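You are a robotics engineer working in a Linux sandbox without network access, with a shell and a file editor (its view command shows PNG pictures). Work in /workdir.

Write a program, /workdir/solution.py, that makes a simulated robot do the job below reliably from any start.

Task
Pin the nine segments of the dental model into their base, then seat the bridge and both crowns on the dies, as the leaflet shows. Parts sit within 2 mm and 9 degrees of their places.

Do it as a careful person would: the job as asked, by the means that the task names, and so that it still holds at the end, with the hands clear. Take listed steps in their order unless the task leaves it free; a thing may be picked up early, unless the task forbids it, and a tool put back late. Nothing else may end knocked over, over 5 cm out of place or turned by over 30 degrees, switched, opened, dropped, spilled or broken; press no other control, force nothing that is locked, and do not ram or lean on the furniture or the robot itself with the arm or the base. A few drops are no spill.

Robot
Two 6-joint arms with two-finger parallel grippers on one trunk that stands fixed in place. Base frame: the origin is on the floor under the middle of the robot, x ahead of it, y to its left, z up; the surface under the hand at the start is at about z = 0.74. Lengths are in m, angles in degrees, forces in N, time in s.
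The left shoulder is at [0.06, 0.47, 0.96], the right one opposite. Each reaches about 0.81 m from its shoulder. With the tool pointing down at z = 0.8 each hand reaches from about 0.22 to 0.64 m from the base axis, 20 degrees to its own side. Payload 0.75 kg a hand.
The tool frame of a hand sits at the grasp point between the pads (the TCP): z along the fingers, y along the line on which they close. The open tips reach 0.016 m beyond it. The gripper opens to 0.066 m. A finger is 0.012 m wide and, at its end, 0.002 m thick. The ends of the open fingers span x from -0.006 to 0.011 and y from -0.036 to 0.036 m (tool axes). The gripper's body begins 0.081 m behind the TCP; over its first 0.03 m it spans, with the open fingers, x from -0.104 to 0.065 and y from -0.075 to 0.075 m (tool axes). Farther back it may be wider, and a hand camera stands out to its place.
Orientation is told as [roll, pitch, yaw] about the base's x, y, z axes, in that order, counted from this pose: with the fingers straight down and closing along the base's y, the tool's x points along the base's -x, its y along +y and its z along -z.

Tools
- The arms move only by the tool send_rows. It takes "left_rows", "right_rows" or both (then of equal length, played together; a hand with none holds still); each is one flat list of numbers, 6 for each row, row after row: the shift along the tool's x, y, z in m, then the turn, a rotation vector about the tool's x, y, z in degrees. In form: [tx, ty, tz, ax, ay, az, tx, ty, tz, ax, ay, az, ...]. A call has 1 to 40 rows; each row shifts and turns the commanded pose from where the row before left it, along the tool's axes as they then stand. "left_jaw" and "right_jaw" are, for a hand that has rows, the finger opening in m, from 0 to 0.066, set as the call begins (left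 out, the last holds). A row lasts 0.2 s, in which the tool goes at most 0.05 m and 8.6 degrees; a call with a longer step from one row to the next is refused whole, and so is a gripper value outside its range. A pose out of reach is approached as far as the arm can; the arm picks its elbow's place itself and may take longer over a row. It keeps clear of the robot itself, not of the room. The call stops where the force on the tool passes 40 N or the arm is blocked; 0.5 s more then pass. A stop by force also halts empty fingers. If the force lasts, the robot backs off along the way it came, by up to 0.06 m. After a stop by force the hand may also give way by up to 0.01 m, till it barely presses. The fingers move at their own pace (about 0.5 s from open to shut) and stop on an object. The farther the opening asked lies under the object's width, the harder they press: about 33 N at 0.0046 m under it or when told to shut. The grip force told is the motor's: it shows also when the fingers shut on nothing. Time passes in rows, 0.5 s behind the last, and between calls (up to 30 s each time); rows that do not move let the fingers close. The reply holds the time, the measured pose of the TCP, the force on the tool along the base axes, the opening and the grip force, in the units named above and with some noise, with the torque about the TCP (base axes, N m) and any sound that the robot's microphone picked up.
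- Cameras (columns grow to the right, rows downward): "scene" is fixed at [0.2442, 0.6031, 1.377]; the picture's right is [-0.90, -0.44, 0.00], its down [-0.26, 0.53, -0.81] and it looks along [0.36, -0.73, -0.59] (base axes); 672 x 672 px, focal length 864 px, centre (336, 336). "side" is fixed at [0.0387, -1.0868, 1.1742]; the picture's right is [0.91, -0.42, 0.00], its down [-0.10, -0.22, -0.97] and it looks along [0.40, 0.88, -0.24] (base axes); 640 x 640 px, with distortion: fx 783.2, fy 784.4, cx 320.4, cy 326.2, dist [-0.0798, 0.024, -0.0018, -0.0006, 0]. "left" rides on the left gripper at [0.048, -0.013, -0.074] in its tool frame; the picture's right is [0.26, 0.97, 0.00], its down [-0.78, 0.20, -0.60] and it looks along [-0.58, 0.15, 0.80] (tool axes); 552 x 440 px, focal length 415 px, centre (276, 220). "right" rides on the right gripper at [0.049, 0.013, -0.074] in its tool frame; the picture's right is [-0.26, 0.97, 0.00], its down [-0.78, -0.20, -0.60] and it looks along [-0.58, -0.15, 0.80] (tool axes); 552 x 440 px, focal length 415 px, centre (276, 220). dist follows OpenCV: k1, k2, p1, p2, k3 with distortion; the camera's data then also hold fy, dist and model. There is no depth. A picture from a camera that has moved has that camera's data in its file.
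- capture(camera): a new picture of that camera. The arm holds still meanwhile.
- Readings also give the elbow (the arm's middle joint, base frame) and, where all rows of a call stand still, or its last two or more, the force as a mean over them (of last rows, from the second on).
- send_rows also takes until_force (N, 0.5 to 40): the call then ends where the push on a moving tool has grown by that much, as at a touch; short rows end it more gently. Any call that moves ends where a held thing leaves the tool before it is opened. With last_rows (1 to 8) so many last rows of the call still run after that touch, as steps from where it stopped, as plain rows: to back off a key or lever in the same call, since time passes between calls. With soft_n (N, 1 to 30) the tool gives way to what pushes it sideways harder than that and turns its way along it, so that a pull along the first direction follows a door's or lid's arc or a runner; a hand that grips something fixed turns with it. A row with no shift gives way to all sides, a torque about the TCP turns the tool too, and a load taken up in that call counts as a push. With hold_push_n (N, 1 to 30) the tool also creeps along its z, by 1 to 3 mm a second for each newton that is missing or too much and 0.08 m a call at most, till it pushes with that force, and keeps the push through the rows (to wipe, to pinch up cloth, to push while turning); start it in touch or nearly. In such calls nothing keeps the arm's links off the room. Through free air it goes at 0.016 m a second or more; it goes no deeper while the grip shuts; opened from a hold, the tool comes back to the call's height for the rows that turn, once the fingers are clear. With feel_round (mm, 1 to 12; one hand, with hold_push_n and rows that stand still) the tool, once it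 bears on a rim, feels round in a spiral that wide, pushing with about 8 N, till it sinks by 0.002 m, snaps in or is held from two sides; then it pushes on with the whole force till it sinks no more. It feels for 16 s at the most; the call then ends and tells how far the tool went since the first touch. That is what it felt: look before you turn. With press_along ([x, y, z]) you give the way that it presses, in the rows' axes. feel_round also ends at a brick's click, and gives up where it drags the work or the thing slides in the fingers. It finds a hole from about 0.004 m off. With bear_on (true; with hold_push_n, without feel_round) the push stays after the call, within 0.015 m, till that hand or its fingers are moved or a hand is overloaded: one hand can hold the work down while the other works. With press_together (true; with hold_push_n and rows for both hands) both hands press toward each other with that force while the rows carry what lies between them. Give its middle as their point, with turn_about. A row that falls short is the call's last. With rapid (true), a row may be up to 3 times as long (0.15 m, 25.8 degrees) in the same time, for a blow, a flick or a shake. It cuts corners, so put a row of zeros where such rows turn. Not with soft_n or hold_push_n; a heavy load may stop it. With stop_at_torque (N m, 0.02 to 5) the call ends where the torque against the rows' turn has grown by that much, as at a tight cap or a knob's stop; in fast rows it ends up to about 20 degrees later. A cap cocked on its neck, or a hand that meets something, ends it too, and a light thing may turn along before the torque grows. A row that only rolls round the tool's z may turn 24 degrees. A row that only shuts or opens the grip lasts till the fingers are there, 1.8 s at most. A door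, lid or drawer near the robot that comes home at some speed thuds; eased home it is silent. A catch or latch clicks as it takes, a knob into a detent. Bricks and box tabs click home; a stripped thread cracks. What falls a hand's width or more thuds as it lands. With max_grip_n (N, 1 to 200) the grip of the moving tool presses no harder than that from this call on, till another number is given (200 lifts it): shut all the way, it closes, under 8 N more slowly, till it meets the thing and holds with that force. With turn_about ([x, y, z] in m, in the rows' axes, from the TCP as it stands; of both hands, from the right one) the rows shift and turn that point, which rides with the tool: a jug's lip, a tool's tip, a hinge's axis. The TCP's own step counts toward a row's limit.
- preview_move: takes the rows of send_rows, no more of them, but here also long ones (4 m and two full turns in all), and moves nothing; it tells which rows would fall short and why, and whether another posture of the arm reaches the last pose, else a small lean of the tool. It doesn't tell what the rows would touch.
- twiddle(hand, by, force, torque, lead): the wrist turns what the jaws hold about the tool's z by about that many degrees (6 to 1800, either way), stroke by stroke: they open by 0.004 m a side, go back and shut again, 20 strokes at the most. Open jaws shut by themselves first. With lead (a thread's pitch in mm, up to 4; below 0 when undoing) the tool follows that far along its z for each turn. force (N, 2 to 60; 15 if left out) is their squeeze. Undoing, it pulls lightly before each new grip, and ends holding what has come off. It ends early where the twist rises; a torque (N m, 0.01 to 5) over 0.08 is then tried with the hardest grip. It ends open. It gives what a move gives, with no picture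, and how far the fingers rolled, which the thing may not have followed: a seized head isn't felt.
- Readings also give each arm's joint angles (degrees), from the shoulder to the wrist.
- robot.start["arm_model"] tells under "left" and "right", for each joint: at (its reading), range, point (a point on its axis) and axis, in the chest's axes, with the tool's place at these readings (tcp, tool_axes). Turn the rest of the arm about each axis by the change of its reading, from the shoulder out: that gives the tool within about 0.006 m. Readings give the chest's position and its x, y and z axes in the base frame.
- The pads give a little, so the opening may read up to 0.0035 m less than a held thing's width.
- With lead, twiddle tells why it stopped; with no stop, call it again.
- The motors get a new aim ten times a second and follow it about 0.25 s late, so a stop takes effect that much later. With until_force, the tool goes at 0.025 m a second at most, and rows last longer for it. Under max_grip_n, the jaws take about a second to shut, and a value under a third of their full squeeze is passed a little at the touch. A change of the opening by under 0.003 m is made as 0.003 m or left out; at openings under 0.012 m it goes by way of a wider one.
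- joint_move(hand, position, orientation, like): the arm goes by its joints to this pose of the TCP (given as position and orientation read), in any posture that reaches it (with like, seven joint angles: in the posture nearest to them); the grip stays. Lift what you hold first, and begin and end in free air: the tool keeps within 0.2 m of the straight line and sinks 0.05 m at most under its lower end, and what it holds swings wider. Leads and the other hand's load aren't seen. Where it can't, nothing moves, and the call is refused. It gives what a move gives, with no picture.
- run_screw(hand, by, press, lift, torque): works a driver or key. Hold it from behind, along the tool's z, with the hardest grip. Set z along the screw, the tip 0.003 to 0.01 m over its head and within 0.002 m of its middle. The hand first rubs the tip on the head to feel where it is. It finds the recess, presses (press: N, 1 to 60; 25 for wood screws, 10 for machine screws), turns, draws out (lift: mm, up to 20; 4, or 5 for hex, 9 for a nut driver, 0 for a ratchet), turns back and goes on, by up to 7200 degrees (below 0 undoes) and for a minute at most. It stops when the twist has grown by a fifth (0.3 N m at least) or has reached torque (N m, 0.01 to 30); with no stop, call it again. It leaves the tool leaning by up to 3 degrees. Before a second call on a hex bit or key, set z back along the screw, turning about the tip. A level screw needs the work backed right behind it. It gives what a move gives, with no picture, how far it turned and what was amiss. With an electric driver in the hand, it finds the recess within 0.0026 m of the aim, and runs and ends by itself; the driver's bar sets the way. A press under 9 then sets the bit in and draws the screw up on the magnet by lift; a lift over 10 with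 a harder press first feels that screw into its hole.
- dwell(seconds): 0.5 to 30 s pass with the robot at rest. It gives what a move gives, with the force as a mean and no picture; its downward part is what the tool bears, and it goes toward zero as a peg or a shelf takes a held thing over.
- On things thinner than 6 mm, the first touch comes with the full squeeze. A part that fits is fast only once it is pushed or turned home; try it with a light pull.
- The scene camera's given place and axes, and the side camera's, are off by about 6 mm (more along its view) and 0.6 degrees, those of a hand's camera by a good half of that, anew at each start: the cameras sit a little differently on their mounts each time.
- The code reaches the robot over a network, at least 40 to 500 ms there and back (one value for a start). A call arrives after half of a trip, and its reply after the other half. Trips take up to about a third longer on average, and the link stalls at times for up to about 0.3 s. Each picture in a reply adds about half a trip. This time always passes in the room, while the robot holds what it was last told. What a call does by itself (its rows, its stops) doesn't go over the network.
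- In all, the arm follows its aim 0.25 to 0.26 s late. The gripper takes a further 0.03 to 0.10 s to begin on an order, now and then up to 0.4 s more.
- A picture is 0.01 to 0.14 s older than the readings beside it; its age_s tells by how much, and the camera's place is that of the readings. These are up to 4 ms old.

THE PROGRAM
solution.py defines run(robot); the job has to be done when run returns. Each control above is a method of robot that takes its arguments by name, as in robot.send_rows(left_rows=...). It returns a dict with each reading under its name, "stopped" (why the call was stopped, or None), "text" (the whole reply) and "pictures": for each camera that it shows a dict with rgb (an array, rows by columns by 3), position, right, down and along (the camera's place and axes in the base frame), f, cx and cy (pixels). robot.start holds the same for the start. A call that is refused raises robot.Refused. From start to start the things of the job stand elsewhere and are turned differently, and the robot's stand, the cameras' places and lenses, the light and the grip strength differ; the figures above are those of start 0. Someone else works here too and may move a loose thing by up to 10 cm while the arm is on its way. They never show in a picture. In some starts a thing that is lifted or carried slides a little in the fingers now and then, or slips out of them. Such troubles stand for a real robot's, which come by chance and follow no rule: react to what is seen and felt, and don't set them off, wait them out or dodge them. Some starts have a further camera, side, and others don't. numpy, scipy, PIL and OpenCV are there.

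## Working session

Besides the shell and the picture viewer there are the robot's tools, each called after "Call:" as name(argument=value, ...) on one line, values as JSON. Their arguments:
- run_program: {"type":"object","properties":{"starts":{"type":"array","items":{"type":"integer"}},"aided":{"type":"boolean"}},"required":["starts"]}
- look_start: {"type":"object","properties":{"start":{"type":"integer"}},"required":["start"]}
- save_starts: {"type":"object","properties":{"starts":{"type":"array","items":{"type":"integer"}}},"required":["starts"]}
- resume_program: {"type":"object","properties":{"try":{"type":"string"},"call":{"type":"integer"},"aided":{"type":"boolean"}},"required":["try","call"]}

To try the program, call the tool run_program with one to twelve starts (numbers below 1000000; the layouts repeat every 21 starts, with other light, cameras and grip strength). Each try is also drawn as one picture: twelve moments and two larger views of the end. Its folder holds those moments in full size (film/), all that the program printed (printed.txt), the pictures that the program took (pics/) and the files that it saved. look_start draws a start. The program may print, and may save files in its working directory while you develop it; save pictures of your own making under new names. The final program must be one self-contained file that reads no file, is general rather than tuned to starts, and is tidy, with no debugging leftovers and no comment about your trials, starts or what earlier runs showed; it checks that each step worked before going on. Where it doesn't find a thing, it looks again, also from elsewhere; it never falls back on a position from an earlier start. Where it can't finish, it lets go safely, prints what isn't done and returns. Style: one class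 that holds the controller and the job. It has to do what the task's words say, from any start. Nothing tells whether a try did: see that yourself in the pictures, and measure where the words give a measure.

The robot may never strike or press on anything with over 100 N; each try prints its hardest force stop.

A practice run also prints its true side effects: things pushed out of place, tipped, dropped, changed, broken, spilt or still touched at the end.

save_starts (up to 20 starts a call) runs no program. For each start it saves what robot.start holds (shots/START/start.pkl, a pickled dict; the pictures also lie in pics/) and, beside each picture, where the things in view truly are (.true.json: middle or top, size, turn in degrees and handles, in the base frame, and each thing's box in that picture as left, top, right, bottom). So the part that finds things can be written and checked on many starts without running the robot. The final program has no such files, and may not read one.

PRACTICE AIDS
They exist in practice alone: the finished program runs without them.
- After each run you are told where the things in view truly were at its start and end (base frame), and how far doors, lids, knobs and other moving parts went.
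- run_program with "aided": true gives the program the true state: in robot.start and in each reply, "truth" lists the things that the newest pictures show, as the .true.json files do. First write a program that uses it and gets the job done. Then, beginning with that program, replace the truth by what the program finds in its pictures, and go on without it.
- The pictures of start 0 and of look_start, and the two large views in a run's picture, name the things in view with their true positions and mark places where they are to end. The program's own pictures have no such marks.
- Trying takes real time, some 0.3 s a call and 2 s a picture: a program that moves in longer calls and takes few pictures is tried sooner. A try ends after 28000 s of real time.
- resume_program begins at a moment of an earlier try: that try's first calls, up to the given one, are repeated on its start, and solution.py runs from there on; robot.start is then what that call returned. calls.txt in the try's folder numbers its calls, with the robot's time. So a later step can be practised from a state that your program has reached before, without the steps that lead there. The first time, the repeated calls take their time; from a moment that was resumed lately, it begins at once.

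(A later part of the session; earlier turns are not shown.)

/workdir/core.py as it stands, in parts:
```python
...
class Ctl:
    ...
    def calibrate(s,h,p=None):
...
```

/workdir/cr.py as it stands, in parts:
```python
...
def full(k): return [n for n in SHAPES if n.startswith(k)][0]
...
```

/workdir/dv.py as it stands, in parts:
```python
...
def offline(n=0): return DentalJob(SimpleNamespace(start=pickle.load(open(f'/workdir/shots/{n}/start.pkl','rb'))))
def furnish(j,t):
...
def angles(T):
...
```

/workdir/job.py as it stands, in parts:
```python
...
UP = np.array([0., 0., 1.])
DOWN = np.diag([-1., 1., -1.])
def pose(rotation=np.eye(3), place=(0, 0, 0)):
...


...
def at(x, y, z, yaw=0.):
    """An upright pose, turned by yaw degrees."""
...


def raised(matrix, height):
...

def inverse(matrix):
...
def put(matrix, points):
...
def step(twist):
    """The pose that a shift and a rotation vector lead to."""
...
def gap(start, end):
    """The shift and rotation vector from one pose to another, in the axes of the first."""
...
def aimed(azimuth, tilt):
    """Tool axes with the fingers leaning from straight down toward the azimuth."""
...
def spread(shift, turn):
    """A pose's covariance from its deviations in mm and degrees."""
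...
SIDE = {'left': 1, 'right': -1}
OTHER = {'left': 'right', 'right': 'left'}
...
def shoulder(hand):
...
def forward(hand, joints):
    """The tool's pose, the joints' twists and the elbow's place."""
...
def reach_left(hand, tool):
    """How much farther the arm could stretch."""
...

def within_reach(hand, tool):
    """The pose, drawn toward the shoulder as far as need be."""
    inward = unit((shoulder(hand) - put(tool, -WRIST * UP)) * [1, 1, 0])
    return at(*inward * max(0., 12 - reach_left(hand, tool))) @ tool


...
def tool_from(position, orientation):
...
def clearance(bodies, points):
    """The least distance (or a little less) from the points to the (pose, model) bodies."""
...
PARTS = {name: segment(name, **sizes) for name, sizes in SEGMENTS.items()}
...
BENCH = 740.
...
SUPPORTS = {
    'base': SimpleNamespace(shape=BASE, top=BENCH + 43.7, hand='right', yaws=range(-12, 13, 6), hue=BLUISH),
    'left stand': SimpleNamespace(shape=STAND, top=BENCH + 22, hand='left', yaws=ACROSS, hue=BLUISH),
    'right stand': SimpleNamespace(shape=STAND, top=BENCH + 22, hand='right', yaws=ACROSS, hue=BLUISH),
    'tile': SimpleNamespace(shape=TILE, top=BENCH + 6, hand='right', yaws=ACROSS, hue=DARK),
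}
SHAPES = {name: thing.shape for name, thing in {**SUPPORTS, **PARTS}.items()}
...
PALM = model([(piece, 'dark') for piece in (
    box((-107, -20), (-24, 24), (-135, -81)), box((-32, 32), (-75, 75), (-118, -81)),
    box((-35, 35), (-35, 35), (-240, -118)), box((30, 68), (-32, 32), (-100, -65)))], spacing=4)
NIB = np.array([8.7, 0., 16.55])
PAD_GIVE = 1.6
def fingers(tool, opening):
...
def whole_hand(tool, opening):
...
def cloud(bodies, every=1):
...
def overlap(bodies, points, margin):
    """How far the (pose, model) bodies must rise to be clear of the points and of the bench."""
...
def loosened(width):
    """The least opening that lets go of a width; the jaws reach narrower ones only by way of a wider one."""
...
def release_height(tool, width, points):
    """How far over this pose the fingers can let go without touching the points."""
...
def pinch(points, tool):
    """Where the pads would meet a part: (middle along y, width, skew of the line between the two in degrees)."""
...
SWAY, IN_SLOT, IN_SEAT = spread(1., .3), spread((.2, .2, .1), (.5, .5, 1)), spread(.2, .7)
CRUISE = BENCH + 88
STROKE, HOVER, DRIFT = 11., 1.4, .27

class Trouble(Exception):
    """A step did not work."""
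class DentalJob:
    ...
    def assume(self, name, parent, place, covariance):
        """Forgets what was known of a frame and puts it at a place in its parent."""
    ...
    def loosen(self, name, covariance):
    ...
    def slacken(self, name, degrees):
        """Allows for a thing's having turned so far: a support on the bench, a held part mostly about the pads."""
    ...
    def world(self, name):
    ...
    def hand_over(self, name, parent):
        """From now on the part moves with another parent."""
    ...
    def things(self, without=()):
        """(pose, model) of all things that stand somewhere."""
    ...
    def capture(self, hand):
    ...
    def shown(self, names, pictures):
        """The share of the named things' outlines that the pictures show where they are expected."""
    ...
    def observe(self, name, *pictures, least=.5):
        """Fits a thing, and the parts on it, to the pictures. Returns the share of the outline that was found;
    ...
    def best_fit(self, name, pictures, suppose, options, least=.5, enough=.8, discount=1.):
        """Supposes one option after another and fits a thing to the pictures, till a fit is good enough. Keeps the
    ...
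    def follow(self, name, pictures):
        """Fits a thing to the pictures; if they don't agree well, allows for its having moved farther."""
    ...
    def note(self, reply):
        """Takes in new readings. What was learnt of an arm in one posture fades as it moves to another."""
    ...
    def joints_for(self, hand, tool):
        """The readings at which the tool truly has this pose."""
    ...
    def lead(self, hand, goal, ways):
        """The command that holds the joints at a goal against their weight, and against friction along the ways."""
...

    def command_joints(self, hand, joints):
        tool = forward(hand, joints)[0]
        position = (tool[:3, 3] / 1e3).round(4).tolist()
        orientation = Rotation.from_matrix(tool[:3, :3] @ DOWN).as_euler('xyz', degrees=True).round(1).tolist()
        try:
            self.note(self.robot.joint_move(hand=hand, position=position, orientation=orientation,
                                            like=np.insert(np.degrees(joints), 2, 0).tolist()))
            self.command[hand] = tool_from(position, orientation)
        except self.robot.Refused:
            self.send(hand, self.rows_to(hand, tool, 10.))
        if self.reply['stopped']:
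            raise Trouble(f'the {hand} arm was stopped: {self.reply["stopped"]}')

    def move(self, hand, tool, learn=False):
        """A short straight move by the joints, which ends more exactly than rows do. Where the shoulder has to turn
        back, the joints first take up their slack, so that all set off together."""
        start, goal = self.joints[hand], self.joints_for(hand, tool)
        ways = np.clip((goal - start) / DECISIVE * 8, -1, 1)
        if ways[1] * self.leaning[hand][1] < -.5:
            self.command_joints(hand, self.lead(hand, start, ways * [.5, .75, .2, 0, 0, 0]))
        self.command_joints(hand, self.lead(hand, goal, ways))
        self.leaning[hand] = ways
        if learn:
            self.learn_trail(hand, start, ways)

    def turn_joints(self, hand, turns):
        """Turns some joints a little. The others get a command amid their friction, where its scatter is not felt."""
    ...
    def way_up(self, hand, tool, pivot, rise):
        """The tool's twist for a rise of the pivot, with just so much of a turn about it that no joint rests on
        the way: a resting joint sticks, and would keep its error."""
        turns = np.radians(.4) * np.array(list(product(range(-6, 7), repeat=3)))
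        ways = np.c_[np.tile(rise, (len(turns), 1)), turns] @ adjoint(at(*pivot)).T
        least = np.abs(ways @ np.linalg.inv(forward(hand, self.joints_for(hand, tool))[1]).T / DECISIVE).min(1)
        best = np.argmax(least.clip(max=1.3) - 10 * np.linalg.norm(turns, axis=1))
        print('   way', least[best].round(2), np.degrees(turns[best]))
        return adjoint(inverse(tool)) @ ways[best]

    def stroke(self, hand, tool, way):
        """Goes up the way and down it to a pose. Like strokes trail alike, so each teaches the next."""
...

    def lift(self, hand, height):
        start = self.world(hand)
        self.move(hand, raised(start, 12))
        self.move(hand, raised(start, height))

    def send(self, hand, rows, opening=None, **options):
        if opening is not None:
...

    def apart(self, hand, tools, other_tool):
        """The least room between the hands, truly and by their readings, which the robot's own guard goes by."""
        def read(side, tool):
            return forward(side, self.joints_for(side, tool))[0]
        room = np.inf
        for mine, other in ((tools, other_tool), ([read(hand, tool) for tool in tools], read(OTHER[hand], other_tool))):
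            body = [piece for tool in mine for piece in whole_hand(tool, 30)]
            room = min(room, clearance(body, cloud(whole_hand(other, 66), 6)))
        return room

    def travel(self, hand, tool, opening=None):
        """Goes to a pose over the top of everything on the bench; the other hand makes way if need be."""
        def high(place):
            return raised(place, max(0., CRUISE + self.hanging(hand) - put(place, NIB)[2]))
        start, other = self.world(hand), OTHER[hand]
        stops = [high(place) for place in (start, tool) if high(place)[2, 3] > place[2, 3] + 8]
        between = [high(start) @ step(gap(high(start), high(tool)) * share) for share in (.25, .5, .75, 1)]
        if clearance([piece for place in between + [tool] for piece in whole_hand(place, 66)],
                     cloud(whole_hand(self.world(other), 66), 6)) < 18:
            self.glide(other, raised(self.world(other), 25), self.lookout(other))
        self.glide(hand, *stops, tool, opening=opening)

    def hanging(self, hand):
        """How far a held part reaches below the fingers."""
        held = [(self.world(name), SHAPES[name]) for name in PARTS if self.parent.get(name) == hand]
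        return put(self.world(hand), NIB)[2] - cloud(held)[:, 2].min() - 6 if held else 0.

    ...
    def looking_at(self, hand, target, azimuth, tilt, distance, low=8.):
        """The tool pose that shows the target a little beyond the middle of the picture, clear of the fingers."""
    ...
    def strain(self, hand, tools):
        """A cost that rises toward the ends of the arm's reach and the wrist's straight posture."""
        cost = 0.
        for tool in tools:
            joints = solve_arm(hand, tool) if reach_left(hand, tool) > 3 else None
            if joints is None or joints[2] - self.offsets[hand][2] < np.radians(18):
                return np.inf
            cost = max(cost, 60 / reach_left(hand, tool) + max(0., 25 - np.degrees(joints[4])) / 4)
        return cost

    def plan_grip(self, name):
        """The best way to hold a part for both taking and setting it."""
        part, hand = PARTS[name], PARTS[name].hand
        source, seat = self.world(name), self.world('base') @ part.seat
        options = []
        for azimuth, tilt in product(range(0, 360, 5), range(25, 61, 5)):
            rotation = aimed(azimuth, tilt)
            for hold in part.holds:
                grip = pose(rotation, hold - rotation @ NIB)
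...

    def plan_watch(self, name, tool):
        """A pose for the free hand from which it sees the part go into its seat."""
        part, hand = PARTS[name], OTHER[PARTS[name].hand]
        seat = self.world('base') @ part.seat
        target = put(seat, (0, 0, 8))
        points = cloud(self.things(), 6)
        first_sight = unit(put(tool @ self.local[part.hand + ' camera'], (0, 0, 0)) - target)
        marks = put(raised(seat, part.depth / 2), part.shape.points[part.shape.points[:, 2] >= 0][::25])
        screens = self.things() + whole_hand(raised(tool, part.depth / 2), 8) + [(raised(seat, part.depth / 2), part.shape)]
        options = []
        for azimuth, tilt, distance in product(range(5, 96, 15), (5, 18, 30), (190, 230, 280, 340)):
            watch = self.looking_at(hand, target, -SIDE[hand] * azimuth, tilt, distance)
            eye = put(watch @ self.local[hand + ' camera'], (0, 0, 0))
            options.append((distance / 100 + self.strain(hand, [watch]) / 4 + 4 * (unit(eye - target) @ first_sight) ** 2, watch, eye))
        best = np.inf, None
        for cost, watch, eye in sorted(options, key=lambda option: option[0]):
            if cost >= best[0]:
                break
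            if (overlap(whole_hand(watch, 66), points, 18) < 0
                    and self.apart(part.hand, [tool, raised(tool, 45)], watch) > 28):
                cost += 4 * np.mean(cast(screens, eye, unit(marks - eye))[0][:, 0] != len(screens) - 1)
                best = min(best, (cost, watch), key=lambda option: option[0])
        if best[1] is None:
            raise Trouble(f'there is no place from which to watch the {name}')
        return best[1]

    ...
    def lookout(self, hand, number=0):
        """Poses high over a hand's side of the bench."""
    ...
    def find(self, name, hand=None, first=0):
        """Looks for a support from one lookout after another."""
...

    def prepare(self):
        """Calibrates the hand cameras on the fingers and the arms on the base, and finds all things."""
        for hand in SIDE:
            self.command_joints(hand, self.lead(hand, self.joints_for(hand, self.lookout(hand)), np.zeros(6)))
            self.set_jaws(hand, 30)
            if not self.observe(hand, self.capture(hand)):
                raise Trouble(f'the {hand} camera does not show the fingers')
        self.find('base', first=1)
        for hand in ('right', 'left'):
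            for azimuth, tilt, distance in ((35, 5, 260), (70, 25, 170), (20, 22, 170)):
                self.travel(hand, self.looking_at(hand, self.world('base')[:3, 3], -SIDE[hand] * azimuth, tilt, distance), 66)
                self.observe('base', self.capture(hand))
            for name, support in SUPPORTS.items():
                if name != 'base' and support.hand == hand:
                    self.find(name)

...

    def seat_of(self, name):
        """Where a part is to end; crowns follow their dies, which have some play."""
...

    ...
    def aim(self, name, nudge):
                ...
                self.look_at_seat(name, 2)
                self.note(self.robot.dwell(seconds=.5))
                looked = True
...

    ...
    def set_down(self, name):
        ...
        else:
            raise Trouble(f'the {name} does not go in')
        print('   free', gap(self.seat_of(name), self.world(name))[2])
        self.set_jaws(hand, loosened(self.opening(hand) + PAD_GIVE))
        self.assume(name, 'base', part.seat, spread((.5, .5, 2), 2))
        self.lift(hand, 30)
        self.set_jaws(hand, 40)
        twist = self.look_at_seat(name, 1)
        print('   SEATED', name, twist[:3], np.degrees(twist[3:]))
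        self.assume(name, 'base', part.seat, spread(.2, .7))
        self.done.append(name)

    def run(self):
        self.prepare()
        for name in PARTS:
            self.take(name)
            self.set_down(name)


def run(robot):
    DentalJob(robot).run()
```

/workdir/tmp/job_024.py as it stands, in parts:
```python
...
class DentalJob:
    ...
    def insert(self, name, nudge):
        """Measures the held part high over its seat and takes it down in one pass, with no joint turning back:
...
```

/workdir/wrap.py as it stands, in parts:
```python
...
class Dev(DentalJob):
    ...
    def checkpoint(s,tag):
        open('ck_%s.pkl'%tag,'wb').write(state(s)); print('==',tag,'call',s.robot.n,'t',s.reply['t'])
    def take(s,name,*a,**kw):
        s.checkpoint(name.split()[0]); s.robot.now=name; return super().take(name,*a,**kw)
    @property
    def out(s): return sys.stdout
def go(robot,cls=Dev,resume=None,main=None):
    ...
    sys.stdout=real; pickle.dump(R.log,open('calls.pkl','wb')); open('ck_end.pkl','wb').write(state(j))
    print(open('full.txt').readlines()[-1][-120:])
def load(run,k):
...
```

```bash
cd /workdir && python3 - <<'E'
s=open('job.py').read()
def cut(a,b,new):
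    global s
    i=s.index(a); j=s.index(b,i) if b else len(s); s=s[:i]+new+s[j:]
def rep(a,b):
    global s
    assert s.count(a)==1,(a,s.count(a)); s=s.replace(a,b)

cut("    def command_joints(self","    def move(self",'''    def order(self, control, **arguments):
        """Calls one of the robot's controls and takes in its reply."""
        try:
            self.note(control(**arguments))
        except self.robot.Refused as refusal:
            raise Trouble(f'a move was refused ({refusal})') from None
        if self.reply['stopped']:
            raise Trouble(f'a move was stopped ({self.reply["stopped"]})')

    def set_jaws(self, hand, opening, rows=3, **options):
        self.order(self.robot.send_rows, **{hand + '_rows': [0.] * 6 * rows, hand + '_jaw': opening / 1e3}, **options)

    def command_joints(self, hand, joints):
        tool = forward(hand, joints)[0]
        position = (tool[:3, 3] / 1e3).round(4).tolist()
        orientation = Rotation.from_matrix(tool[:3, :3] @ DOWN).as_euler('xyz', degrees=True).round(1).tolist()
        self.command[hand] = tool_from(position, orientation)
        self.order(self.robot.joint_move, hand=hand, position=position, orientation=orientation,
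                   like=np.insert(np.degrees(joints), 2, 0).tolist())

    def swing(self, hand, tool):
        """A move by the joints through free air."""
        goal = self.joints_for(hand, tool)
        self.leaning[hand] = np.sign(goal - self.joints[hand])
        self.command_joints(hand, self.lead(hand, goal, self.leaning[hand]))

''')
rep('''        """A short straight move by the joints, which ends more exactly than rows do. Where the shoulder has to turn
        back, the joints first take up their slack, so that all set off together."""''','''        """A short straight move. Where the shoulder has to turn back, the joints first take up their slack, so that
        all set off together."""''')
rep("        print('   way', least[best].round(2), np.degrees(turns[best]))\n","")
cut("    def lift(self","    def apart(self",'''    def lift(self, hand, height):
        start = self.world(hand)
        for rise in (12, height):
            self.move(hand, within_reach(hand, raised(start, rise), 4))

''')
rep('''def within_reach(hand, tool):
    """The pose, drawn toward the shoulder as far as need be."""''','''def within_reach(hand, tool, spare):
    """The pose, drawn toward the shoulder till the arm has so much reach to spare."""''')
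rep("max(0., 12 - reach_left(hand, tool))","max(0., spare - reach_left(hand, tool))")
cut("    def travel(self","    def hanging(self",'''    def route(self, hand, tool):
        """Stops on a way to a pose that leads over the top of everything on the bench."""
        def high(place):
            return within_reach(hand, raised(place, max(0., CRUISE + self.hanging(hand) - put(place, NIB)[2])), 12)
        start = self.world(hand)
        first, last = (self.joints_for(hand, high(place)) + self.offsets[hand] for place in (start, tool))
        count = int(np.degrees(np.abs(last - first) * [1, 1, 1, 1, 1, .5]).max() / 22) + 1
        stops = [high(forward(hand, joints)[0] @ self.local[hand]) for joints in np.linspace(first, last, count + 1)]
        rising, sinking = stops[0][2, 3] > start[2, 3] + 8, stops[-1][2, 3] > tool[2, 3] + 8
        return stops[:int(rising)] + stops[1:count + int(sinking)] + [tool]

    def travel(self, hand, tool, opening=None):
        """Goes to a pose and sets the jaws on the way; the other hand makes way if need be."""
        stops, other = self.route(hand, tool), OTHER[hand]
        if clearance([piece for stop in stops for piece in whole_hand(stop, 66)],
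                     cloud(whole_hand(self.world(other), 66), 6)) < 18:
            for stop in self.route(other, self.lookout(other)):
                self.swing(other, stop)
        for stop in stops[:-1]:
            self.swing(hand, stop)
        if opening is not None and abs(opening - self.opening(hand)) > 3:
            self.set_jaws(hand, opening)
        self.swing(hand, tool)

''')
rep("if joints is None or joints[2] - self.offsets[hand][2] < np.radians(18):","if joints is None or joints[2] - self.offsets[hand][2] < np.radians(18) or abs(joints[5]) > np.radians(160):")
cut("    def plan_grip(self","    def plan_watch(self",'''    def grips(self, name, source):
        """(cost, tool pose in the part's axes) of the grips that reach both the source and the seat, best first."""
        part, hand, seat = PARTS[name], PARTS[name].hand, self.world('base') @ PARTS[name].seat
        options = []
        for azimuth, tilt in product(range(0, 360, 5), range(25, 61, 5)):
            rotation = aimed(azimuth, tilt)
            for hold in part.holds:
                grip = pose(rotation, hold - rotation @ NIB)
                if min(reach_left(hand, place @ grip) for place in (source, seat)) < 3:
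                    break
                cost = self.strain(hand, [raised(place @ grip, z) for place in (source, seat) for z in (0, 40)])
                options.append((cost + abs(tilt - 32) / 12 + max(tilt - 45, 0) ** 2 / 25 + np.hypot(*hold[:2]) / 10, grip))
        return sorted(options, key=lambda option: option[0])

    def plan_grip(self, name):
        """The best way to hold a part for both taking and setting it; its cost is infinite if there is none."""
        part = PARTS[name]
        source, seat = self.world(name), self.world('base') @ part.seat
        points = cloud(self.things(without=[name]), 2)
        best = SimpleNamespace(cost=np.inf, grip=None)
        for cost, grip in self.grips(name, source):
            if cost >= best.cost:
                break
            middle, width, skew = pinch(part.shape.points, grip)
            cost += (max(skew, pinch(part.shape.points, raised(grip, -.7))[2]) / 8) ** 2
            if cost >= best.cost or width < 2:
                continue
            grip = grip @ at(0, middle, 0)
            wide = loosened(width) if self.parent[name] == 'base' else width + 15
            cost += max(release_height(seat @ grip, width, points) - 1, 0) * 6 / part.depth
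            if (cost < best.cost and overlap(fingers(source @ grip, wide), points, .5) < 0
                    and all(overlap([(place @ grip, PALM)], points, 6) < 0 for place in (source, seat))):
                best = SimpleNamespace(cost=cost, grip=grip, width=width, wide=wide)
        return best

    def plan_turn(self, name):
        """A place for a support, a little turned and shifted, at which its parts are best in reach, and a grip
        across the support that brings it there."""
        hand, shape, start = SUPPORTS[name].hand, SHAPES[name], self.world(name)
        parts = [part for part in PARTS if self.parent[part] == name]
        others = self.things(without=[name, *parts])

        def room(place):
            points = put(place, shape.points[::3])
            from_foot = np.linalg.norm((points - self.world('base')[:3, 3])[:, :2], axis=1).min() - BASE_FOOT
            return np.minimum([clearance(others, points), from_foot, FAR_EDGE - points[:, 0].max()], 15)
        options = []
        for turn, (x, y) in product((-20, -10, 0, 10, 20), product((-22, 0, 22), repeat=2)):
            place = at(x, y, 0) @ start @ at(0, 0, 0, turn)
            if np.all(room(place) >= room(start)):
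                costs = [(self.grips(part, place @ self.local[part]) or [[np.inf]])[0][0] for part in parts]
                options.append((sum(costs) + abs(turn) / 50 + np.hypot(x, y) / 100, place))
        points = cloud(others, 3)
        handles = [at(0, 0, BENCH + 3 - start[2, 3]) @ pose(aimed(azimuth, tilt)) @ at(*-NIB)
                   for azimuth, tilt in product((0, 180), (15, 25, 35))]
        for cost, place in sorted(options, key=lambda option: option[0]):
            strains = [self.strain(hand, [raised(each @ handle, z) for each in (start, place) for z in (0, 40)])
                       if all(overlap(whole_hand(each @ handle, 66), points, 2) < 0 for each in (start, place)) else np.inf
                       for handle in handles]
            if cost + min(strains) < np.inf:
                return place, handles[np.argmin(strains)]
        raise Trouble(f'there is no better place for the {name}')

''')
rep("CRUISE = BENCH + 88\n","CRUISE, BASE_FOOT, FAR_EDGE = BENCH + 88, 70., 600.\nEASY_GRIP = 7.\n")
cut("    def prepare(self","    def seat_of(self",'''    def calibrate(self, hand):
        """Finds how a hand's camera sits, from the outline of the fingers."""
        for number, opening in enumerate((30, 44, 20, 36)):
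            self.travel(hand, self.lookout(hand, number), opening)
            if self.best_fit(hand, [self.capture(hand)], lambda _: None, range(4), least=.82, enough=1):
                return
        raise Trouble(f'the {hand} camera does not show the fingers')

    def prepare(self):
        """Calibrates the hand cameras on the fingers and the arms on the base, and finds all things."""
        for hand in SIDE:
            self.calibrate(hand)
        self.find('base', first=1)
        for hand in ('right', 'left'):
            for azimuth, tilt, distance in ((35, 5, 260), (70, 25, 170), (20, 22, 170)):
                self.travel(hand, self.looking_at(hand, self.world('base')[:3, 3], -SIDE[hand] * azimuth, tilt, distance), 66)
                self.observe('base', self.capture(hand))
            for name, support in SUPPORTS.items():
                if name != 'base' and support.hand == hand:
                    self.find(name)

    def approach(self, hand, target, azimuth=None):
        """Brings a hand's camera near a point: from an azimuth if that is in easy reach, else from the shoulder."""
        azimuths = [np.degrees(np.arctan2(*(target - shoulder(hand))[1::-1]))]
        tools = [self.looking_at(hand, target, each, 12, 190) for each in [azimuth] * (azimuth is not None) + azimuths]
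        self.travel(hand, next((tool for tool in tools if self.strain(hand, [tool]) < np.inf), tools[-1]), 60)

    def sees(self, name):
        """Measures a standing part, and what it stands on, with its hand's camera; tells whether it is there."""
        pictures = [self.capture(PARTS[name].hand)]
        return self.follow(self.parent[name], pictures) > 0 and self.shown([name], pictures) > .35

    def look_at_part(self, name):
        if not self.sees(name):
            raise Trouble(f'the {name} is not where it was')

    def look_over(self, name):
        """Takes a near look at a part and plans its grip. A support that has been moved is looked for anew."""
        hand, support = PARTS[name].hand, self.parent[name]
        for again in (False, True):
            if support != 'base':
                if again:
                    self.find(support)
                self.slacken(support, 2.5)
            grip = self.plan_grip(name).grip
            azimuth = None if grip is None else np.degrees(np.arctan2(*(self.world(name) @ grip)[1::-1, 2]))
            self.approach(hand, put(self.world(name), 10 * UP), azimuth)
            if self.sees(name):
                return self.plan_grip(name)
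        raise Trouble(f'the {name} is not where it was')

    def turn_support(self, name):
        """Takes a support across its width and slides it to a handier place."""
        hand, start = SUPPORTS[name].hand, self.world(name)
        place, handle = self.plan_turn(name)
        self.travel(hand, raised(start @ handle, 45), 66)
        if not self.follow(name, [self.capture(hand)]):
            raise Trouble(f'the {name} is not where it was')
        start = self.world(name)
        for height in (20, 5, 0):
            self.move(hand, raised(start @ handle, height), learn=True)
        self.turn_joints(hand, np.zeros(6))
        self.set_jaws(hand, 0, rows=6, max_grip_n=GRIP_FORCE)
        if abs(self.opening(hand) - SUPPORT_WIDTH) < 5:
            self.turned.add(name)
            self.assume(name, None, place, spread((4, 4, .5), (.1, .1, 3)))
            for share in (.25, .5, .75, 1):
                self.move(hand, start @ step(gap(start, place) * share) @ handle)
        self.set_jaws(hand, 66)
        self.lift(hand, 45)

    def close_on(self, name, plan):
        """Brings the open fingers to a part's hold and shuts them on it."""
        hand = PARTS[name].hand
        self.travel(hand, raised(self.world(name) @ plan.grip, 16), plan.wide)
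        self.look_at_part(name)
        way = self.way_up(hand, self.world(name) @ plan.grip, put(self.world(name) @ plan.grip, NIB), 7 * UP)
        self.stroke(hand, raised(self.world(name) @ plan.grip, 4), way)
        self.look_at_part(name)
        extra = 0.
        for _ in range(7):
            for _ in range(5):
                if self.stroke(hand, raised(self.world(name) @ plan.grip, extra), way) < .75:
                    break
            self.turn_joints(hand, np.zeros(6))
            self.look_at_part(name)
            tool = raised(self.world(name) @ plan.grip, extra)
            miss = put(self.world(hand), NIB) - put(tool, NIB)
            print('   grip miss', miss)
            if np.linalg.norm(miss) < 1.3 and abs(miss[2]) < .7 and abs(miss @ tool[:3, 1]) < .9:
                self.set_jaws(hand, 0, rows=6, max_grip_n=GRIP_FORCE)
                print('   width', self.opening(hand), plan.width, 0)
                if EMPTY < self.opening(hand) < plan.width + .2:
                    return
                # Jaws that stay too wide have caught something under the hold.
                extra += .5 * (self.opening(hand) > EMPTY)
                self.set_jaws(hand, plan.wide)
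                self.slacken(name, 2)
        raise Trouble(f'the fingers get no hold on the {name}')

    def take(self, name):
        """Picks a part up."""
        hand, support = PARTS[name].hand, self.parent[name]
        plan = self.look_over(name)
        print('   cost', plan.cost)
        if plan.cost == np.inf and support != 'base' and support not in self.turned:
            self.turn_support(support)
            plan = self.look_over(name)
        if plan.cost == np.inf:
            raise Trouble(f'there is no way to hold the {name}')
        self.close_on(name, plan)
        self.hand_over(name, hand)
        self.loosen(name, spread(.6, .3))
        self.slacken(name, 3)
        self.lift(hand, 30)
        if self.opening(hand) < EMPTY or not self.follow(name, [self.capture(hand)]):
            raise Trouble(f'the {name} is not in the hand')

''')
rep("EASY_GRIP = 7.\n","GRIP_FORCE, EMPTY, SUPPORT_WIDTH = 25., .8, 48.\n")
rep("self.note(self.robot.dwell(seconds=.5))","self.order(self.robot.dwell, seconds=.5)")
cut("        print('   free'","def run(robot)",'''        print('   free', gap(self.seat_of(name), self.world(name))[2])
        self.hand_over(name, 'base')
        self.set_jaws(hand, loosened(self.opening(hand) + PAD_GIVE))
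        self.lift(hand, 30)
        self.set_jaws(hand, 40)

    def is_seated(self, name):
        """Looks with both cameras where a part that was let go over its seat has come to rest."""
        part, last = PARTS[name], self.local[name]
        pictures = [self.capture(hand) for hand in (OTHER[part.hand], part.hand)]
        for picture in pictures:
            self.observe('base', picture)
        guesses = [(part.seat, spread((.5, .5, 2), 2)), (last, spread((1, 1, 3), 4 * part.give)),
                   (last, spread(3, 12 * part.give))]
        if not self.best_fit(name, pictures, lambda guess: self.assume(name, 'base', *guess), guesses, discount=.93):
            raise Trouble(f'the {name} is not to be seen at its seat')
        twist = gap(self.seat_of(name), self.world(name))
        print('   SEATED', name, twist[:3], np.degrees(twist[3:]))
        return np.linalg.norm(twist[:3]) < 1.6 and np.degrees(np.linalg.norm(twist[3:])) < 7.5

    def press(self, name):
        """Pushes a part that stands proud home with the shut fingers."""
        hand, corners = PARTS[name].hand, PARTS[name].shape.points
        top = corners[corners[:, 2] > corners[:, 2].max() - 1.5]
        top = top[np.linalg.norm(top - top.mean(0), axis=1).argmin()] if np.ptp(top[:, 0]) > 12 else top.mean(0)
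        touch, home = (at(*put(place, top) - put(self.world(hand), NIB)) @ self.world(hand)
                       for place in (self.world(name), self.seat_of(name)))
        self.set_jaws(hand, 0)
        for tool in (raised(touch, 10), raised(touch, 4), raised(home, -2)):
            self.move(hand, tool)
        self.lift(hand, 35)
        self.set_jaws(hand, 40)

    def recover(self, name):
        """Gets the hand clear after a step that did not work, and finds out where the part is."""
        part, hand = PARTS[name], PARTS[name].hand
        held = self.parent[name] == hand and self.opening(hand) > EMPTY
        if not held:
            self.set_jaws(hand, max(self.opening(hand), 14))
        if put(self.world(hand), NIB)[2] < CRUISE:
            self.lift(hand, 30)
        if held:
            self.slacken(name, 10)
            self.follow(name, [self.capture(hand)])
        elif self.parent[name] != part.support:
            self.assume(name, part.support, part.slot, IN_SLOT)

    def fit(self, name):
        """Brings a part into its seat, going on from wherever a step that did not work has left it."""
        upset = False
        for _ in range(6):
            try:
                if upset:
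                    self.recover(name)
                upset = False
                if self.parent[name] not in SIDE:
                    self.take(name)
                self.set_down(name)
                seated = self.is_seated(name)
                if not seated and np.hypot(*gap(self.seat_of(name), self.world(name))[:2]) < 2.5:
                    self.press(name)
                    seated = self.is_seated(name)
                if seated:
                    self.assume(name, 'base', PARTS[name].seat, IN_SEAT)
                    self.done.add(name)
                    return
            except Trouble as trouble:
                print(f'Trying again: {trouble}.')
                upset = True
        raise Trouble(f'the {name} could not be fitted')

    def withdraw(self, hand):
        """Lays down what a hand still holds, and takes the hand clear."""
        for name in PARTS:
            if self.parent.get(name) == hand and self.opening(hand) > EMPTY:
                over = at(*self.world(PARTS[name].support)[:3, 3] - self.world(name)[:3, 3]) @ self.world(hand)
                over = within_reach(hand, over, 20)
                body = whole_hand(over, 30) + [(over @ self.local[name], SHAPES[name])]
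                rest = raised(over, overlap(body, cloud(self.things()), 1))
                self.travel(hand, raised(rest, 15))
                self.move(hand, rest)
                self.hand_over(name, PARTS[name].support)
                self.set_jaws(hand, 30)
        self.travel(hand, self.lookout(hand), 66)

    def run(self):
        try:
            self.prepare()
            for name in PARTS:
                self.fit(name)
        except Trouble as trouble:
            print(f'Giving up: {trouble}.')
        for hand in SIDE:
            try:
                self.withdraw(hand)
            except Trouble as trouble:
                print(f'The {hand} hand is not clear: {trouble}.')
        missing = [name for name in PARTS if name not in self.done]
        print('Not done: ' + ', '.join(missing) + '.' if missing else 'All twelve parts are seated.')


''')
open('job.py','w').write(s)
E
cat > tplan.py <<'E'
from dv import *
t0=time.time()
for n in map(int,sys.argv[1:]) if sys.argv[1:] else range(21):
    j=offline(n); furnish(j,things(n)); o=[]
    for k,p in PARTS.items():
        g=j.plan_grip(k); s='%s %.1f'%(k[:3],g.cost)
        if g.cost>6.5 and k[:3]!='can':
            t=time.time()
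            try:
                place,h=j.plan_turn(p.support); A=j.world(p.support); s+='->[%s %.0f h%s %.0fs]'%((place-A)[:2,3].round(),np.degrees(gap(A,place)[5]),angles(h),time.time()-t); j.assume(p.support,None,place,spread(1,1)); s+='%.1f'%j.plan_grip(k).cost
            except Trouble as e: s+=' NOTURN'
        o.append(s); j.assume(k,'base',p.seat,spread(.1,.1))
    print(n,*o,flush=True)
E
(python3 tplan.py 0 1 2 3 4 5 6 7 8 9 10 > tmp/p1.txt &  python3 tplan.py 11 12 13 14 15 16 17 18 19 20 > tmp/p2.txt; wait); cat tmp/p1.txt tmp/p2.txt
```

```text
0 fro 3.9 can 5.1 pur 2.6 pre 2.1 bar 3.3 blu 1.6 red 2.8 gre inf->[[-22.  22.] -20 h(0, 35) 2s]3.9 bac 1.6 sil 2.3 gol 2.2 whi 2.6
1 fro 3.5 can 5.1 pur 2.6 pre 2.1 bar 3.3 blu 1.6 red 6.5->[[-22.   0.] 10 h(0, 25) 3s]3.1 gre 2.1 bac 1.6 sil 2.3 gol 1.6 whi 1.9
2 fro 3.5 can 5.0 pur 2.6 pre 2.1 bar 3.3 blu 1.6 red 3.1 gre 2.4 bac 1.6 sil 3.0 gol 1.6 whi 1.9
3 fro 3.5 can 5.1 pur 2.6 pre 2.1 bar 3.3 blu 1.6 red 2.8 gre 2.0 bac 1.6 sil 2.3 gol 1.8 whi 1.9
4 fro 4.1 can 5.0 pur 2.6 pre 2.1 bar 3.3 blu 1.6 red 2.8 gre 3.9 bac 1.6 sil 2.3 gol 2.5 whi 2.4
5 fro 3.6 can 5.0 pur 2.6 pre 2.1 bar 3.3 blu 1.6 red 2.8 gre 2.8 bac 1.6 sil 2.2 gol 1.5 whi 1.9
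6 fro 5.1 can 5.0 pur 2.6 pre 2.1 bar 3.3 blu 1.6 red 2.8 gre 2.2 bac 1.6 sil 2.2 gol 1.5 whi 1.9
7 fro 3.5 can 5.0 pur 2.6 pre 2.1 bar 3.3 blu 1.6 red 2.8 gre 2.0 bac 1.6 sil 2.3 gol 2.1 whi 2.4
8 fro 3.5 can 5.1 pur 2.8 pre 2.1 bar 3.3 blu 1.6 red 3.4 gre 2.0 bac 1.6 sil 4.1 gol 1.5 whi 1.9
9 fro 3.6 can 5.0 pur 2.6 pre 2.1 bar 3.3 blu 1.6 red 2.8 gre 5.0 bac 1.6 sil 2.7 gol 1.7 whi 1.9
10 fro 3.5 can 5.0 pur 2.8 pre 2.1 bar 3.3 blu 1.6 red 2.8 gre 2.0 bac 1.6 sil 2.3 gol 2.2 whi 2.9
11 fro 4.2 can 5.0 pur 2.6 pre 2.1 bar 3.3 blu 1.6 red 2.8 gre 5.2 bac 1.6 sil 2.3 gol 2.0 whi 2.9
12 fro 3.9 can 5.0 pur 2.6 pre 2.1 bar 3.3 blu 1.6 red 2.8 gre 2.6 bac 1.6 sil 2.3 gol 1.7 whi 1.9
13 fro 3.5 can 5.0 pur 2.6 pre 2.1 bar 3.3 blu 1.6 red 2.8 gre 3.1 bac 1.6 sil 2.4 gol 1.6 whi 2.1
14 fro 4.4 can 5.0 pur 2.6 pre 2.1 bar 3.3 blu 1.6 red 2.8 gre 2.2 bac 1.6 sil 2.3 gol 2.6 whi 3.8
15 fro 4.6 can 5.0 pur 2.6 pre 2.5 bar 3.4 blu 1.6 red 2.8 gre 3.9 bac 1.6 sil 3.5 gol 1.6 whi 1.9
16 fro 5.1 can 5.0 pur 2.6 pre 2.1 bar 3.3 blu 1.6 red 2.8 gre 2.1 bac 1.6 sil 2.2 gol 1.7 whi 1.9
17 fro 3.5 can 5.0 pur 2.6 pre 2.1 bar 3.3 blu 1.6 red 2.9 gre 2.4 bac 1.6 sil 2.3 gol 1.7 whi 1.9
18 fro 3.5 can 5.1 pur 2.6 pre 2.1 bar 3.3 blu 1.6 red 3.0 gre 2.0 bac 1.6 sil 2.3 gol 2.1 whi 2.0
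19 fro 3.5 can 5.0 pur 2.6 pre 2.1 bar 3.3 blu 1.6 red 2.8 gre 2.0 bac 1.6 sil 2.2 gol 2.6 whi inf->[[-22.   0.] -20 h(0, 15) 1s]2.2
20 fro 4.0 can 5.1 pur 2.6 pre 2.1 bar 3.3 blu 1.6 red 2.8 gre 6.6->[[-22.  22.] -20 h(0, 25) 1s]3.1 bac 1.6 sil 2.2 gol 1.6 whi 1.9
```

```bash
cd /workdir && python3 - <<'E'
s=open('job.py').read()
a="""        if plan.cost == np.inf and support != 'base' and support not in self.turned:
            self.turn_support(support)
"""
b="""        if plan.cost > AWKWARD and support != 'base' and support not in self.turned:
            self.turn_support(support)
"""
assert a in s; s=s.replace(a,b).replace("GRIP_FORCE, EMPTY, SUPPORT_WIDTH = 25., .8, 48.\n","GRIP_FORCE, EMPTY, SUPPORT_WIDTH, AWKWARD = 25., .8, 48., 6.3\n")
a="""        raise Trouble(f'there is no better place for the {name}')
"""
b="""        self.turned.add(name)
        raise Trouble(f'there is no better place for the {name}')
"""
s=s.replace(a,b)
open('job.py','w').write(s)
from dv import *
for n in (2,19,4): print(things(n).get('leaflet'))
E
cat sm.py
```

```text
{'name': 'leaflet', 'centre': [0.71, 0.125, 0.873], 'size': [0.42, 0.193, 0.265], 'yaw': -91.0, 'tilt': 0, 'foot_top_z': [0.74, 1.005], 'box': [0, 286, 444, 440]}
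{'name': 'leaflet', 'centre': [0.75, 0.101, 0.873], 'size': [0.42, 0.193, 0.265], 'yaw': -74.0, 'tilt': 0, 'foot_top_z': [0.74, 1.005], 'box': [17, 318, 435, 440]}
None
"""sm.py runs: one line per part"""
import sys,glob,re
for run in sys.argv[1:]:
  for d in sorted(glob.glob(f'runs/{run}*')):
    print(d[5:]); T=open(d+'/full.txt').read()
    for blk in T.split('== ')[1:]:
        L=blk.split('\n'); out=L[0].split()[0]+'@'+L[0].split()[2]; n=0
        for l in L[1:]:
            s=l.split()
            if not s: continue
            f=[float(x) for x in re.findall(r'-?\d+\.\d*(?:e-?\d+)?',l)]
            if s[0]=='width': out+=' w%.1f/%.1f'%tuple(f[:2])
            elif s[0]=='grip': out+=' g'
            elif s[0]=='aim': n+=1; last=f
            elif s[0]=='enter':
                if n: out+=' | a%d(%.1f,%.1f)'%(n,last[1],last[2]); n=0
                out+=' e%.1f'%f[2]
            elif s[0]=='at': seat=f
            elif s[0]=='room': out+=' IN(%.1f,%.1f) r%.1f'%(seat[0],seat[1],f[0])
            elif s[0]=='free': out+=' rel%.1f'%f[0]
            elif s[0]=='SEATED': out+=' S[%.1f %.1f %.1f|%.0f %.0f %.0f]'%tuple(f[:6])
            elif s[0]=='!!' or s[0]=='##' or 'Trouble:' in l or 'Error' in l: out+=' <'+l.strip()[:110]+'>'
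        print('  ',out+(' a%d..'%n if n else ''))
```

```bash
cd /workdir && python3 - <<'E'
s=open('wrap.py').read()
s=s.replace("""    def take(s,name,*a,**kw):
        s.checkpoint(name.split()[0]); s.robot.now=name; return super().take(name,*a,**kw)
""","""    def fit(s,name,*a,**kw):
        s.checkpoint(name.split()[0]); s.robot.now=name; return super().fit(name,*a,**kw)
    def turn_support(s,name): print('  ## turning',name,s.robot.n); super().turn_support(name)
    def press(s,name): print('  ## pressing',name,s.robot.n); super().press(name)
    def command_joints(s,hand,joints):
        super().command_joints(hand,joints)
        if 'leaflet' in s.robot.seen:
            c,yaw=s.robot.seen['leaflet']; P=put(inverse(at(c[0],c[1],740,yaw)),cloud(whole_hand(s.world(hand),s.opening(hand)),5))
            d=np.maximum((P[:,2]*193-(P[:,1]+96.5)*265)/328,np.abs(P[:,0])-210).min()
            if d<min(12,getattr(s,'least',99)-2): s.least=d; print('  ## leaflet %.0f at'%d,s.robot.n,hand)
""")
s=s.replace("""    print(open('full.txt').readlines()[-1][-120:])""","""    print(open('full.txt').readlines()[-1][-120:].strip(),'cpu %.0f'%time.process_time())""")
open('wrap.py','w').write(s)
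s=open('sm.py').read()
s=s.replace("or 'Trouble:' in l or","or 'Trouble:' in l or s[0] in('Trying','Giving') or")
s=s.replace("    print(d[5:]); T=open(d+'/full.txt').read()\n","    T=open(d+'/full.txt').read(); print(d[5:],*[l for l in T.split('== ')[0].split('\\n') if 'FAIL' in l or '##' in l or '!!' in l or 'Giving' in l])\n")
s=s.replace("        print('  ',out+(' a%d..'%n if n else ''))","""        tries=out.count('|')-out.count('S['); odd='<' in out or tries>2 or out.count(' g')>3 or out.count(' w')!=1 or out.count('S[')!=1
        if odd or ALL: print('  ',out+(' a%d..'%n if n else ''))
        else: short.append('%s%d/%d'%(L[0][:2],out.count(' g'),tries))
    print('   ok:',*short)""").replace("    for blk in","    short=[]\n    for blk in").replace("for run in sys.argv[1:]:","ALL='-a' in sys.argv\nfor run in sys.argv[1:]:")
open('sm.py','w').write(s)
E
cat > solution.py <<'E'
import sys; sys.path.insert(0,'/workdir')
from wrap import *
def run(robot): go(robot)
E
python3 -c "import wrap"
```

```text
(no output)
```

Call:
run_program(starts=[0,19,12,6], aided=true)

```text
start 0: the program ran to its end; ended at 431 s after 441 calls; force stops 0; side effects: none; picture: runs/034_start0/film.png
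truly, at the start (base frame, m): front teeth segment middle [0.59, 0.203, 0.768], turned -57.0 degrees; canine segment middle [0.613, 0.162, 0.768], turned -57.0 degrees; premolar segment middle [0.5, -0.177, 0.768], turned -85.0 degrees; blue die middle [0.51, -0.286, 0.767], turned -85.0 degrees; green die middle [0.632, 0.133, 0.767], turned -57.0 degrees; purple die middle [0.503, -0.212, 0.767], turned -85.0 degrees; bare ridge segment middle [0.513, -0.319, 0.763], turned -85.0 degrees; red die middle [0.561, 0.242, 0.767], turned -57.0 degrees; back molar segment middle [0.507, -0.248, 0.767], turned -85.0 degrees; gold crown middle [0.598, -0.21, 0.75], turned -87.0 degrees; white crown middle [0.603, -0.3, 0.75], turned -87.0 degrees; silver bridge middle [0.601, -0.255, 0.75], turned 3.0 degrees; die stand middle [0.507, -0.248, 0.751], turned -85.0 degrees; die stand middle [0.596, 0.187, 0.751], turned -57.0 degrees; mixing tile middle [0.6, -0.255, 0.743], turned -87.0 degrees
truly, at the end (base frame, m): front teeth segment middle [0.517, -0.033, 0.79], turned -75.0 degrees; canine segment middle [0.523, -0.014, 0.79], turned -143.0 degrees; premolar segment middle [0.533, -0.009, 0.79], turned -157.0 degrees; blue die middle [0.51, -0.286, 0.767], turned -85.0 degrees; green die middle [0.631, 0.133, 0.767], turned -57.0 degrees; purple die middle [0.53, -0.05, 0.789], turned -28.0 degrees; bare ridge segment middle [0.513, -0.319, 0.763], turned -85.0 degrees; red die middle [0.56, 0.242, 0.767], turned -57.0 degrees; back molar segment middle [0.506, -0.248, 0.767], turned -85.0 degrees; gold crown middle [0.598, -0.21, 0.75], turned -87.0 degrees; white crown middle [0.603, -0.3, 0.75], turned -87.0 degrees; silver bridge middle [0.601, -0.255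, 0.75], turned 3.0 degrees; die stand middle [0.507, -0.248, 0.751], turned -85.0 degrees; die stand middle [0.596, 0.187, 0.751], turned -57.0 degrees; mixing tile middle [0.6, -0.255, 0.743], turned -87.0 degrees
segment, bare ridge segment, blue die, red die, green die, back molar segment, silver bridge, gold crown, white crown. cpu 70

start 19: the program ran to its end; ended at 960 s after 1010 calls; force stops 0; side effects: none; picture: runs/034_start19/film.png
truly, at the start (base frame, m): front teeth segment middle [0.417, 0.172, 0.768], turned -107.0 degrees; canine segment middle [0.4, 0.129, 0.768], turned -107.0 degrees; premolar segment middle [0.457, -0.164, 0.768], turned -83.0 degrees; blue die middle [0.47, -0.273, 0.767], turned -83.0 degrees; green die middle [0.39, 0.096, 0.767], turned -107.0 degrees; purple die middle [0.461, -0.199, 0.767], turned -83.0 degrees; bare ridge segment middle [0.474, -0.306, 0.763], turned -83.0 degrees; red die middle [0.428, 0.22, 0.767], turned -107.0 degrees; back molar segment middle [0.465, -0.235, 0.767], turned -83.0 degrees; gold crown middle [0.55, -0.192, 0.75], turned -59.0 degrees; white crown middle [0.597, -0.269, 0.75], turned -59.0 degrees; silver bridge middle [0.574, -0.23, 0.75], turned 31.0 degrees; die stand middle [0.409, 0.158, 0.751], turned -107.0 degrees; die stand middle [0.466, -0.235, 0.751], turned -83.0 degrees; mixing tile middle [0.573, -0.23, 0.743], turned -59.0 degrees; leaflet middle [0.75, 0.101, 0.873], turned -74.0 degrees
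truly, at the end (base frame, m): front teeth segment middle [0.517, -0.033, 0.79], turned -75.0 degrees; canine segment middle [0.523, -0.015, 0.79], turned -144.0 degrees; premolar segment middle [0.533, -0.009, 0.79], turned -159.0 degrees; blue die middle [0.546, -0.004, 0.789], turned -168.0 degrees; green die middle [0.39, 0.096, 0.767], turned -106.0 degrees; purple die middle [0.53, -0.05, 0.789], turned -26.0 degrees; bare ridge segment middle [0.537, -0.053, 0.785], turned -20.0 degrees; red die middle [0.427, 0.22, 0.767], turned -107.0 degrees; back molar segment middle [0.465, -0.235, 0.767], turned -83.0 degrees; gold crown middle [0.55, -0.192, 0.75], turned -59.0 degrees; white crown middle [0.597, -0.269, 0.75], turned -59.0 degrees; silver bridge middle [0.574, -0.23, 0.75], turned 31.0 degrees; die stand middle [0.408, 0.158, 0.751], turned -106.0 degrees; die stand middle [0.465, -0.235, 0.751], turned -83.0 degrees; mixing tile middle [0.573, -0.23, 0.743], turned -59.0 degrees; leaflet middle [0.75, 0.101, 0.873], turned -74.0 degrees
Not done: red die, green die, back molar segment, silver bridge, gold crown, white crown. cpu 98

start 12: the program ran to its end; ended at 1013 s after 1148 calls; force stops 0; side effects: none; picture: runs/034_start12/film.png
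truly, at the start (base frame, m): front teeth segment middle [0.505, 0.204, 0.768], turned -78.0 degrees; canine segment middle [0.511, 0.158, 0.768], turned -78.0 degrees; premolar segment middle [0.446, -0.112, 0.768], turned -66.0 degrees; blue die middle [0.49, -0.212, 0.767], turned -66.0 degrees; green die middle [0.518, 0.124, 0.767], turned -78.0 degrees; purple die middle [0.461, -0.144, 0.767], turned -66.0 degrees; bare ridge segment middle [0.504, -0.243, 0.763], turned -66.0 degrees; red die middle [0.492, 0.251, 0.767], turned -78.0 degrees; back molar segment middle [0.475, -0.177, 0.767], turned -66.0 degrees; gold crown middle [0.606, -0.196, 0.75], turned -107.0 degrees; white crown middle [0.58, -0.282, 0.75], turned -107.0 degrees; silver bridge middle [0.593, -0.239, 0.75], turned -17.0 degrees; die stand middle [0.475, -0.177, 0.751], turned -66.0 degrees; mixing tile middle [0.593, -0.239, 0.743], turned -107.0 degrees; die stand middle [0.505, 0.188, 0.751], turned -78.0 degrees; leaflet middle [0.792, -0.084, 0.873], turned -103.0 degrees
truly, at the end (base frame, m): front teeth segment middle [0.517, -0.034, 0.79], turned -75.0 degrees; canine segment middle [0.523, -0.015, 0.79], turned -143.0 degrees; premolar segment middle [0.533, -0.009, 0.79], turned -157.0 degrees; blue die middle [0.546, -0.004, 0.789], turned -168.0 degrees; green die middle [0.558, -0.003, 0.789], turned -176.0 degrees; purple die middle [0.53, -0.05, 0.789], turned -27.0 degrees; bare ridge segment middle [0.537, -0.053, 0.785], turned -19.0 degrees; red die middle [0.546, -0.056, 0.789], turned -12.0 degrees; back molar segment middle [0.56, -0.057, 0.789], turned -5.0 degrees; gold crown middle [0.546, -0.005, 0.803], turned -168.0 degrees; white crown middle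 [0.558, -0.003, 0.803], turned -175.0 degrees; silver bridge middle [0.538, -0.053, 0.803], turned -19.0 degrees; die stand middle [0.474, -0.178, 0.751], turned -67.0 degrees; die stand middle [0.504, 0.189, 0.751], turned -78.0 degrees; mixing tile middle [0.593, -0.239, 0.743], turned -107.0 degrees
All twelve parts are seated. cpu 147

start 6: the program ran to its end; ended at 421 s after 417 calls; force stops 0; side effects: none; picture: runs/034_start6/film.png
truly, at the start (base frame, m): front teeth segment middle [0.405, 0.154, 0.768], turned -79.0 degrees; canine segment middle [0.411, 0.108, 0.768], turned -79.0 degrees; premolar segment middle [0.397, -0.096, 0.768], turned -71.0 degrees; blue die middle [0.432, -0.2, 0.767], turned -71.0 degrees; green die middle [0.418, 0.074, 0.767], turned -79.0 degrees; purple die middle [0.408, -0.13, 0.767], turned -71.0 degrees; bare ridge segment middle [0.443, -0.232, 0.763], turned -71.0 degrees; red die middle [0.393, 0.201, 0.767], turned -79.0 degrees; back molar segment middle [0.42, -0.164, 0.767], turned -71.0 degrees; gold crown middle [0.564, -0.168, 0.75], turned -115.0 degrees; white crown middle [0.525, -0.249, 0.75], turned -115.0 degrees; silver bridge middle [0.545, -0.209, 0.75], turned -25.0 degrees; die stand middle [0.42, -0.164, 0.751], turned -71.0 degrees; die stand middle [0.406, 0.138, 0.751], turned -79.0 degrees; mixing tile middle [0.544, -0.209, 0.743], turned -115.0 degrees
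truly, at the end (base frame, m): front teeth segment middle [0.517, -0.033, 0.79], turned -75.0 degrees; canine segment middle [0.523, -0.014, 0.79], turned -141.0 degrees; premolar segment middle [0.247, -0.36, 0.747], turned -145.0 degrees; blue die middle [0.432, -0.2, 0.767], turned -71.0 degrees; green die middle [0.427, 0.077, 0.767], turned -71.0 degrees; purple die middle [0.53, -0.05, 0.789], turned -27.0 degrees; bare ridge segment middle [0.443, -0.232, 0.763], turned -71.0 degrees; red die middle [0.387, 0.2, 0.767], turned -71.0 degrees; back molar segment middle [0.419, -0.164, 0.767], turned -71.0 degrees; gold crown middle [0.564, -0.168, 0.75], turned -115.0 degrees; white crown middle [0.525, -0.249, 0.75], turned -115.0 degrees; silver bridge middle [0.545, -0.209, 0.75], turned -25.0 degrees; die stand middle [0.42, -0.164, 0.751], turned -71.0 degrees; die stand middle [0.407, 0.139, 0.751], turned -72.0 degrees; mixing tile middle [0.544, -0.209, 0.743], turned -115.0 degrees
segment, bare ridge segment, blue die, red die, green die, back molar segment, silver bridge, gold crown, white crown. cpu 55
```

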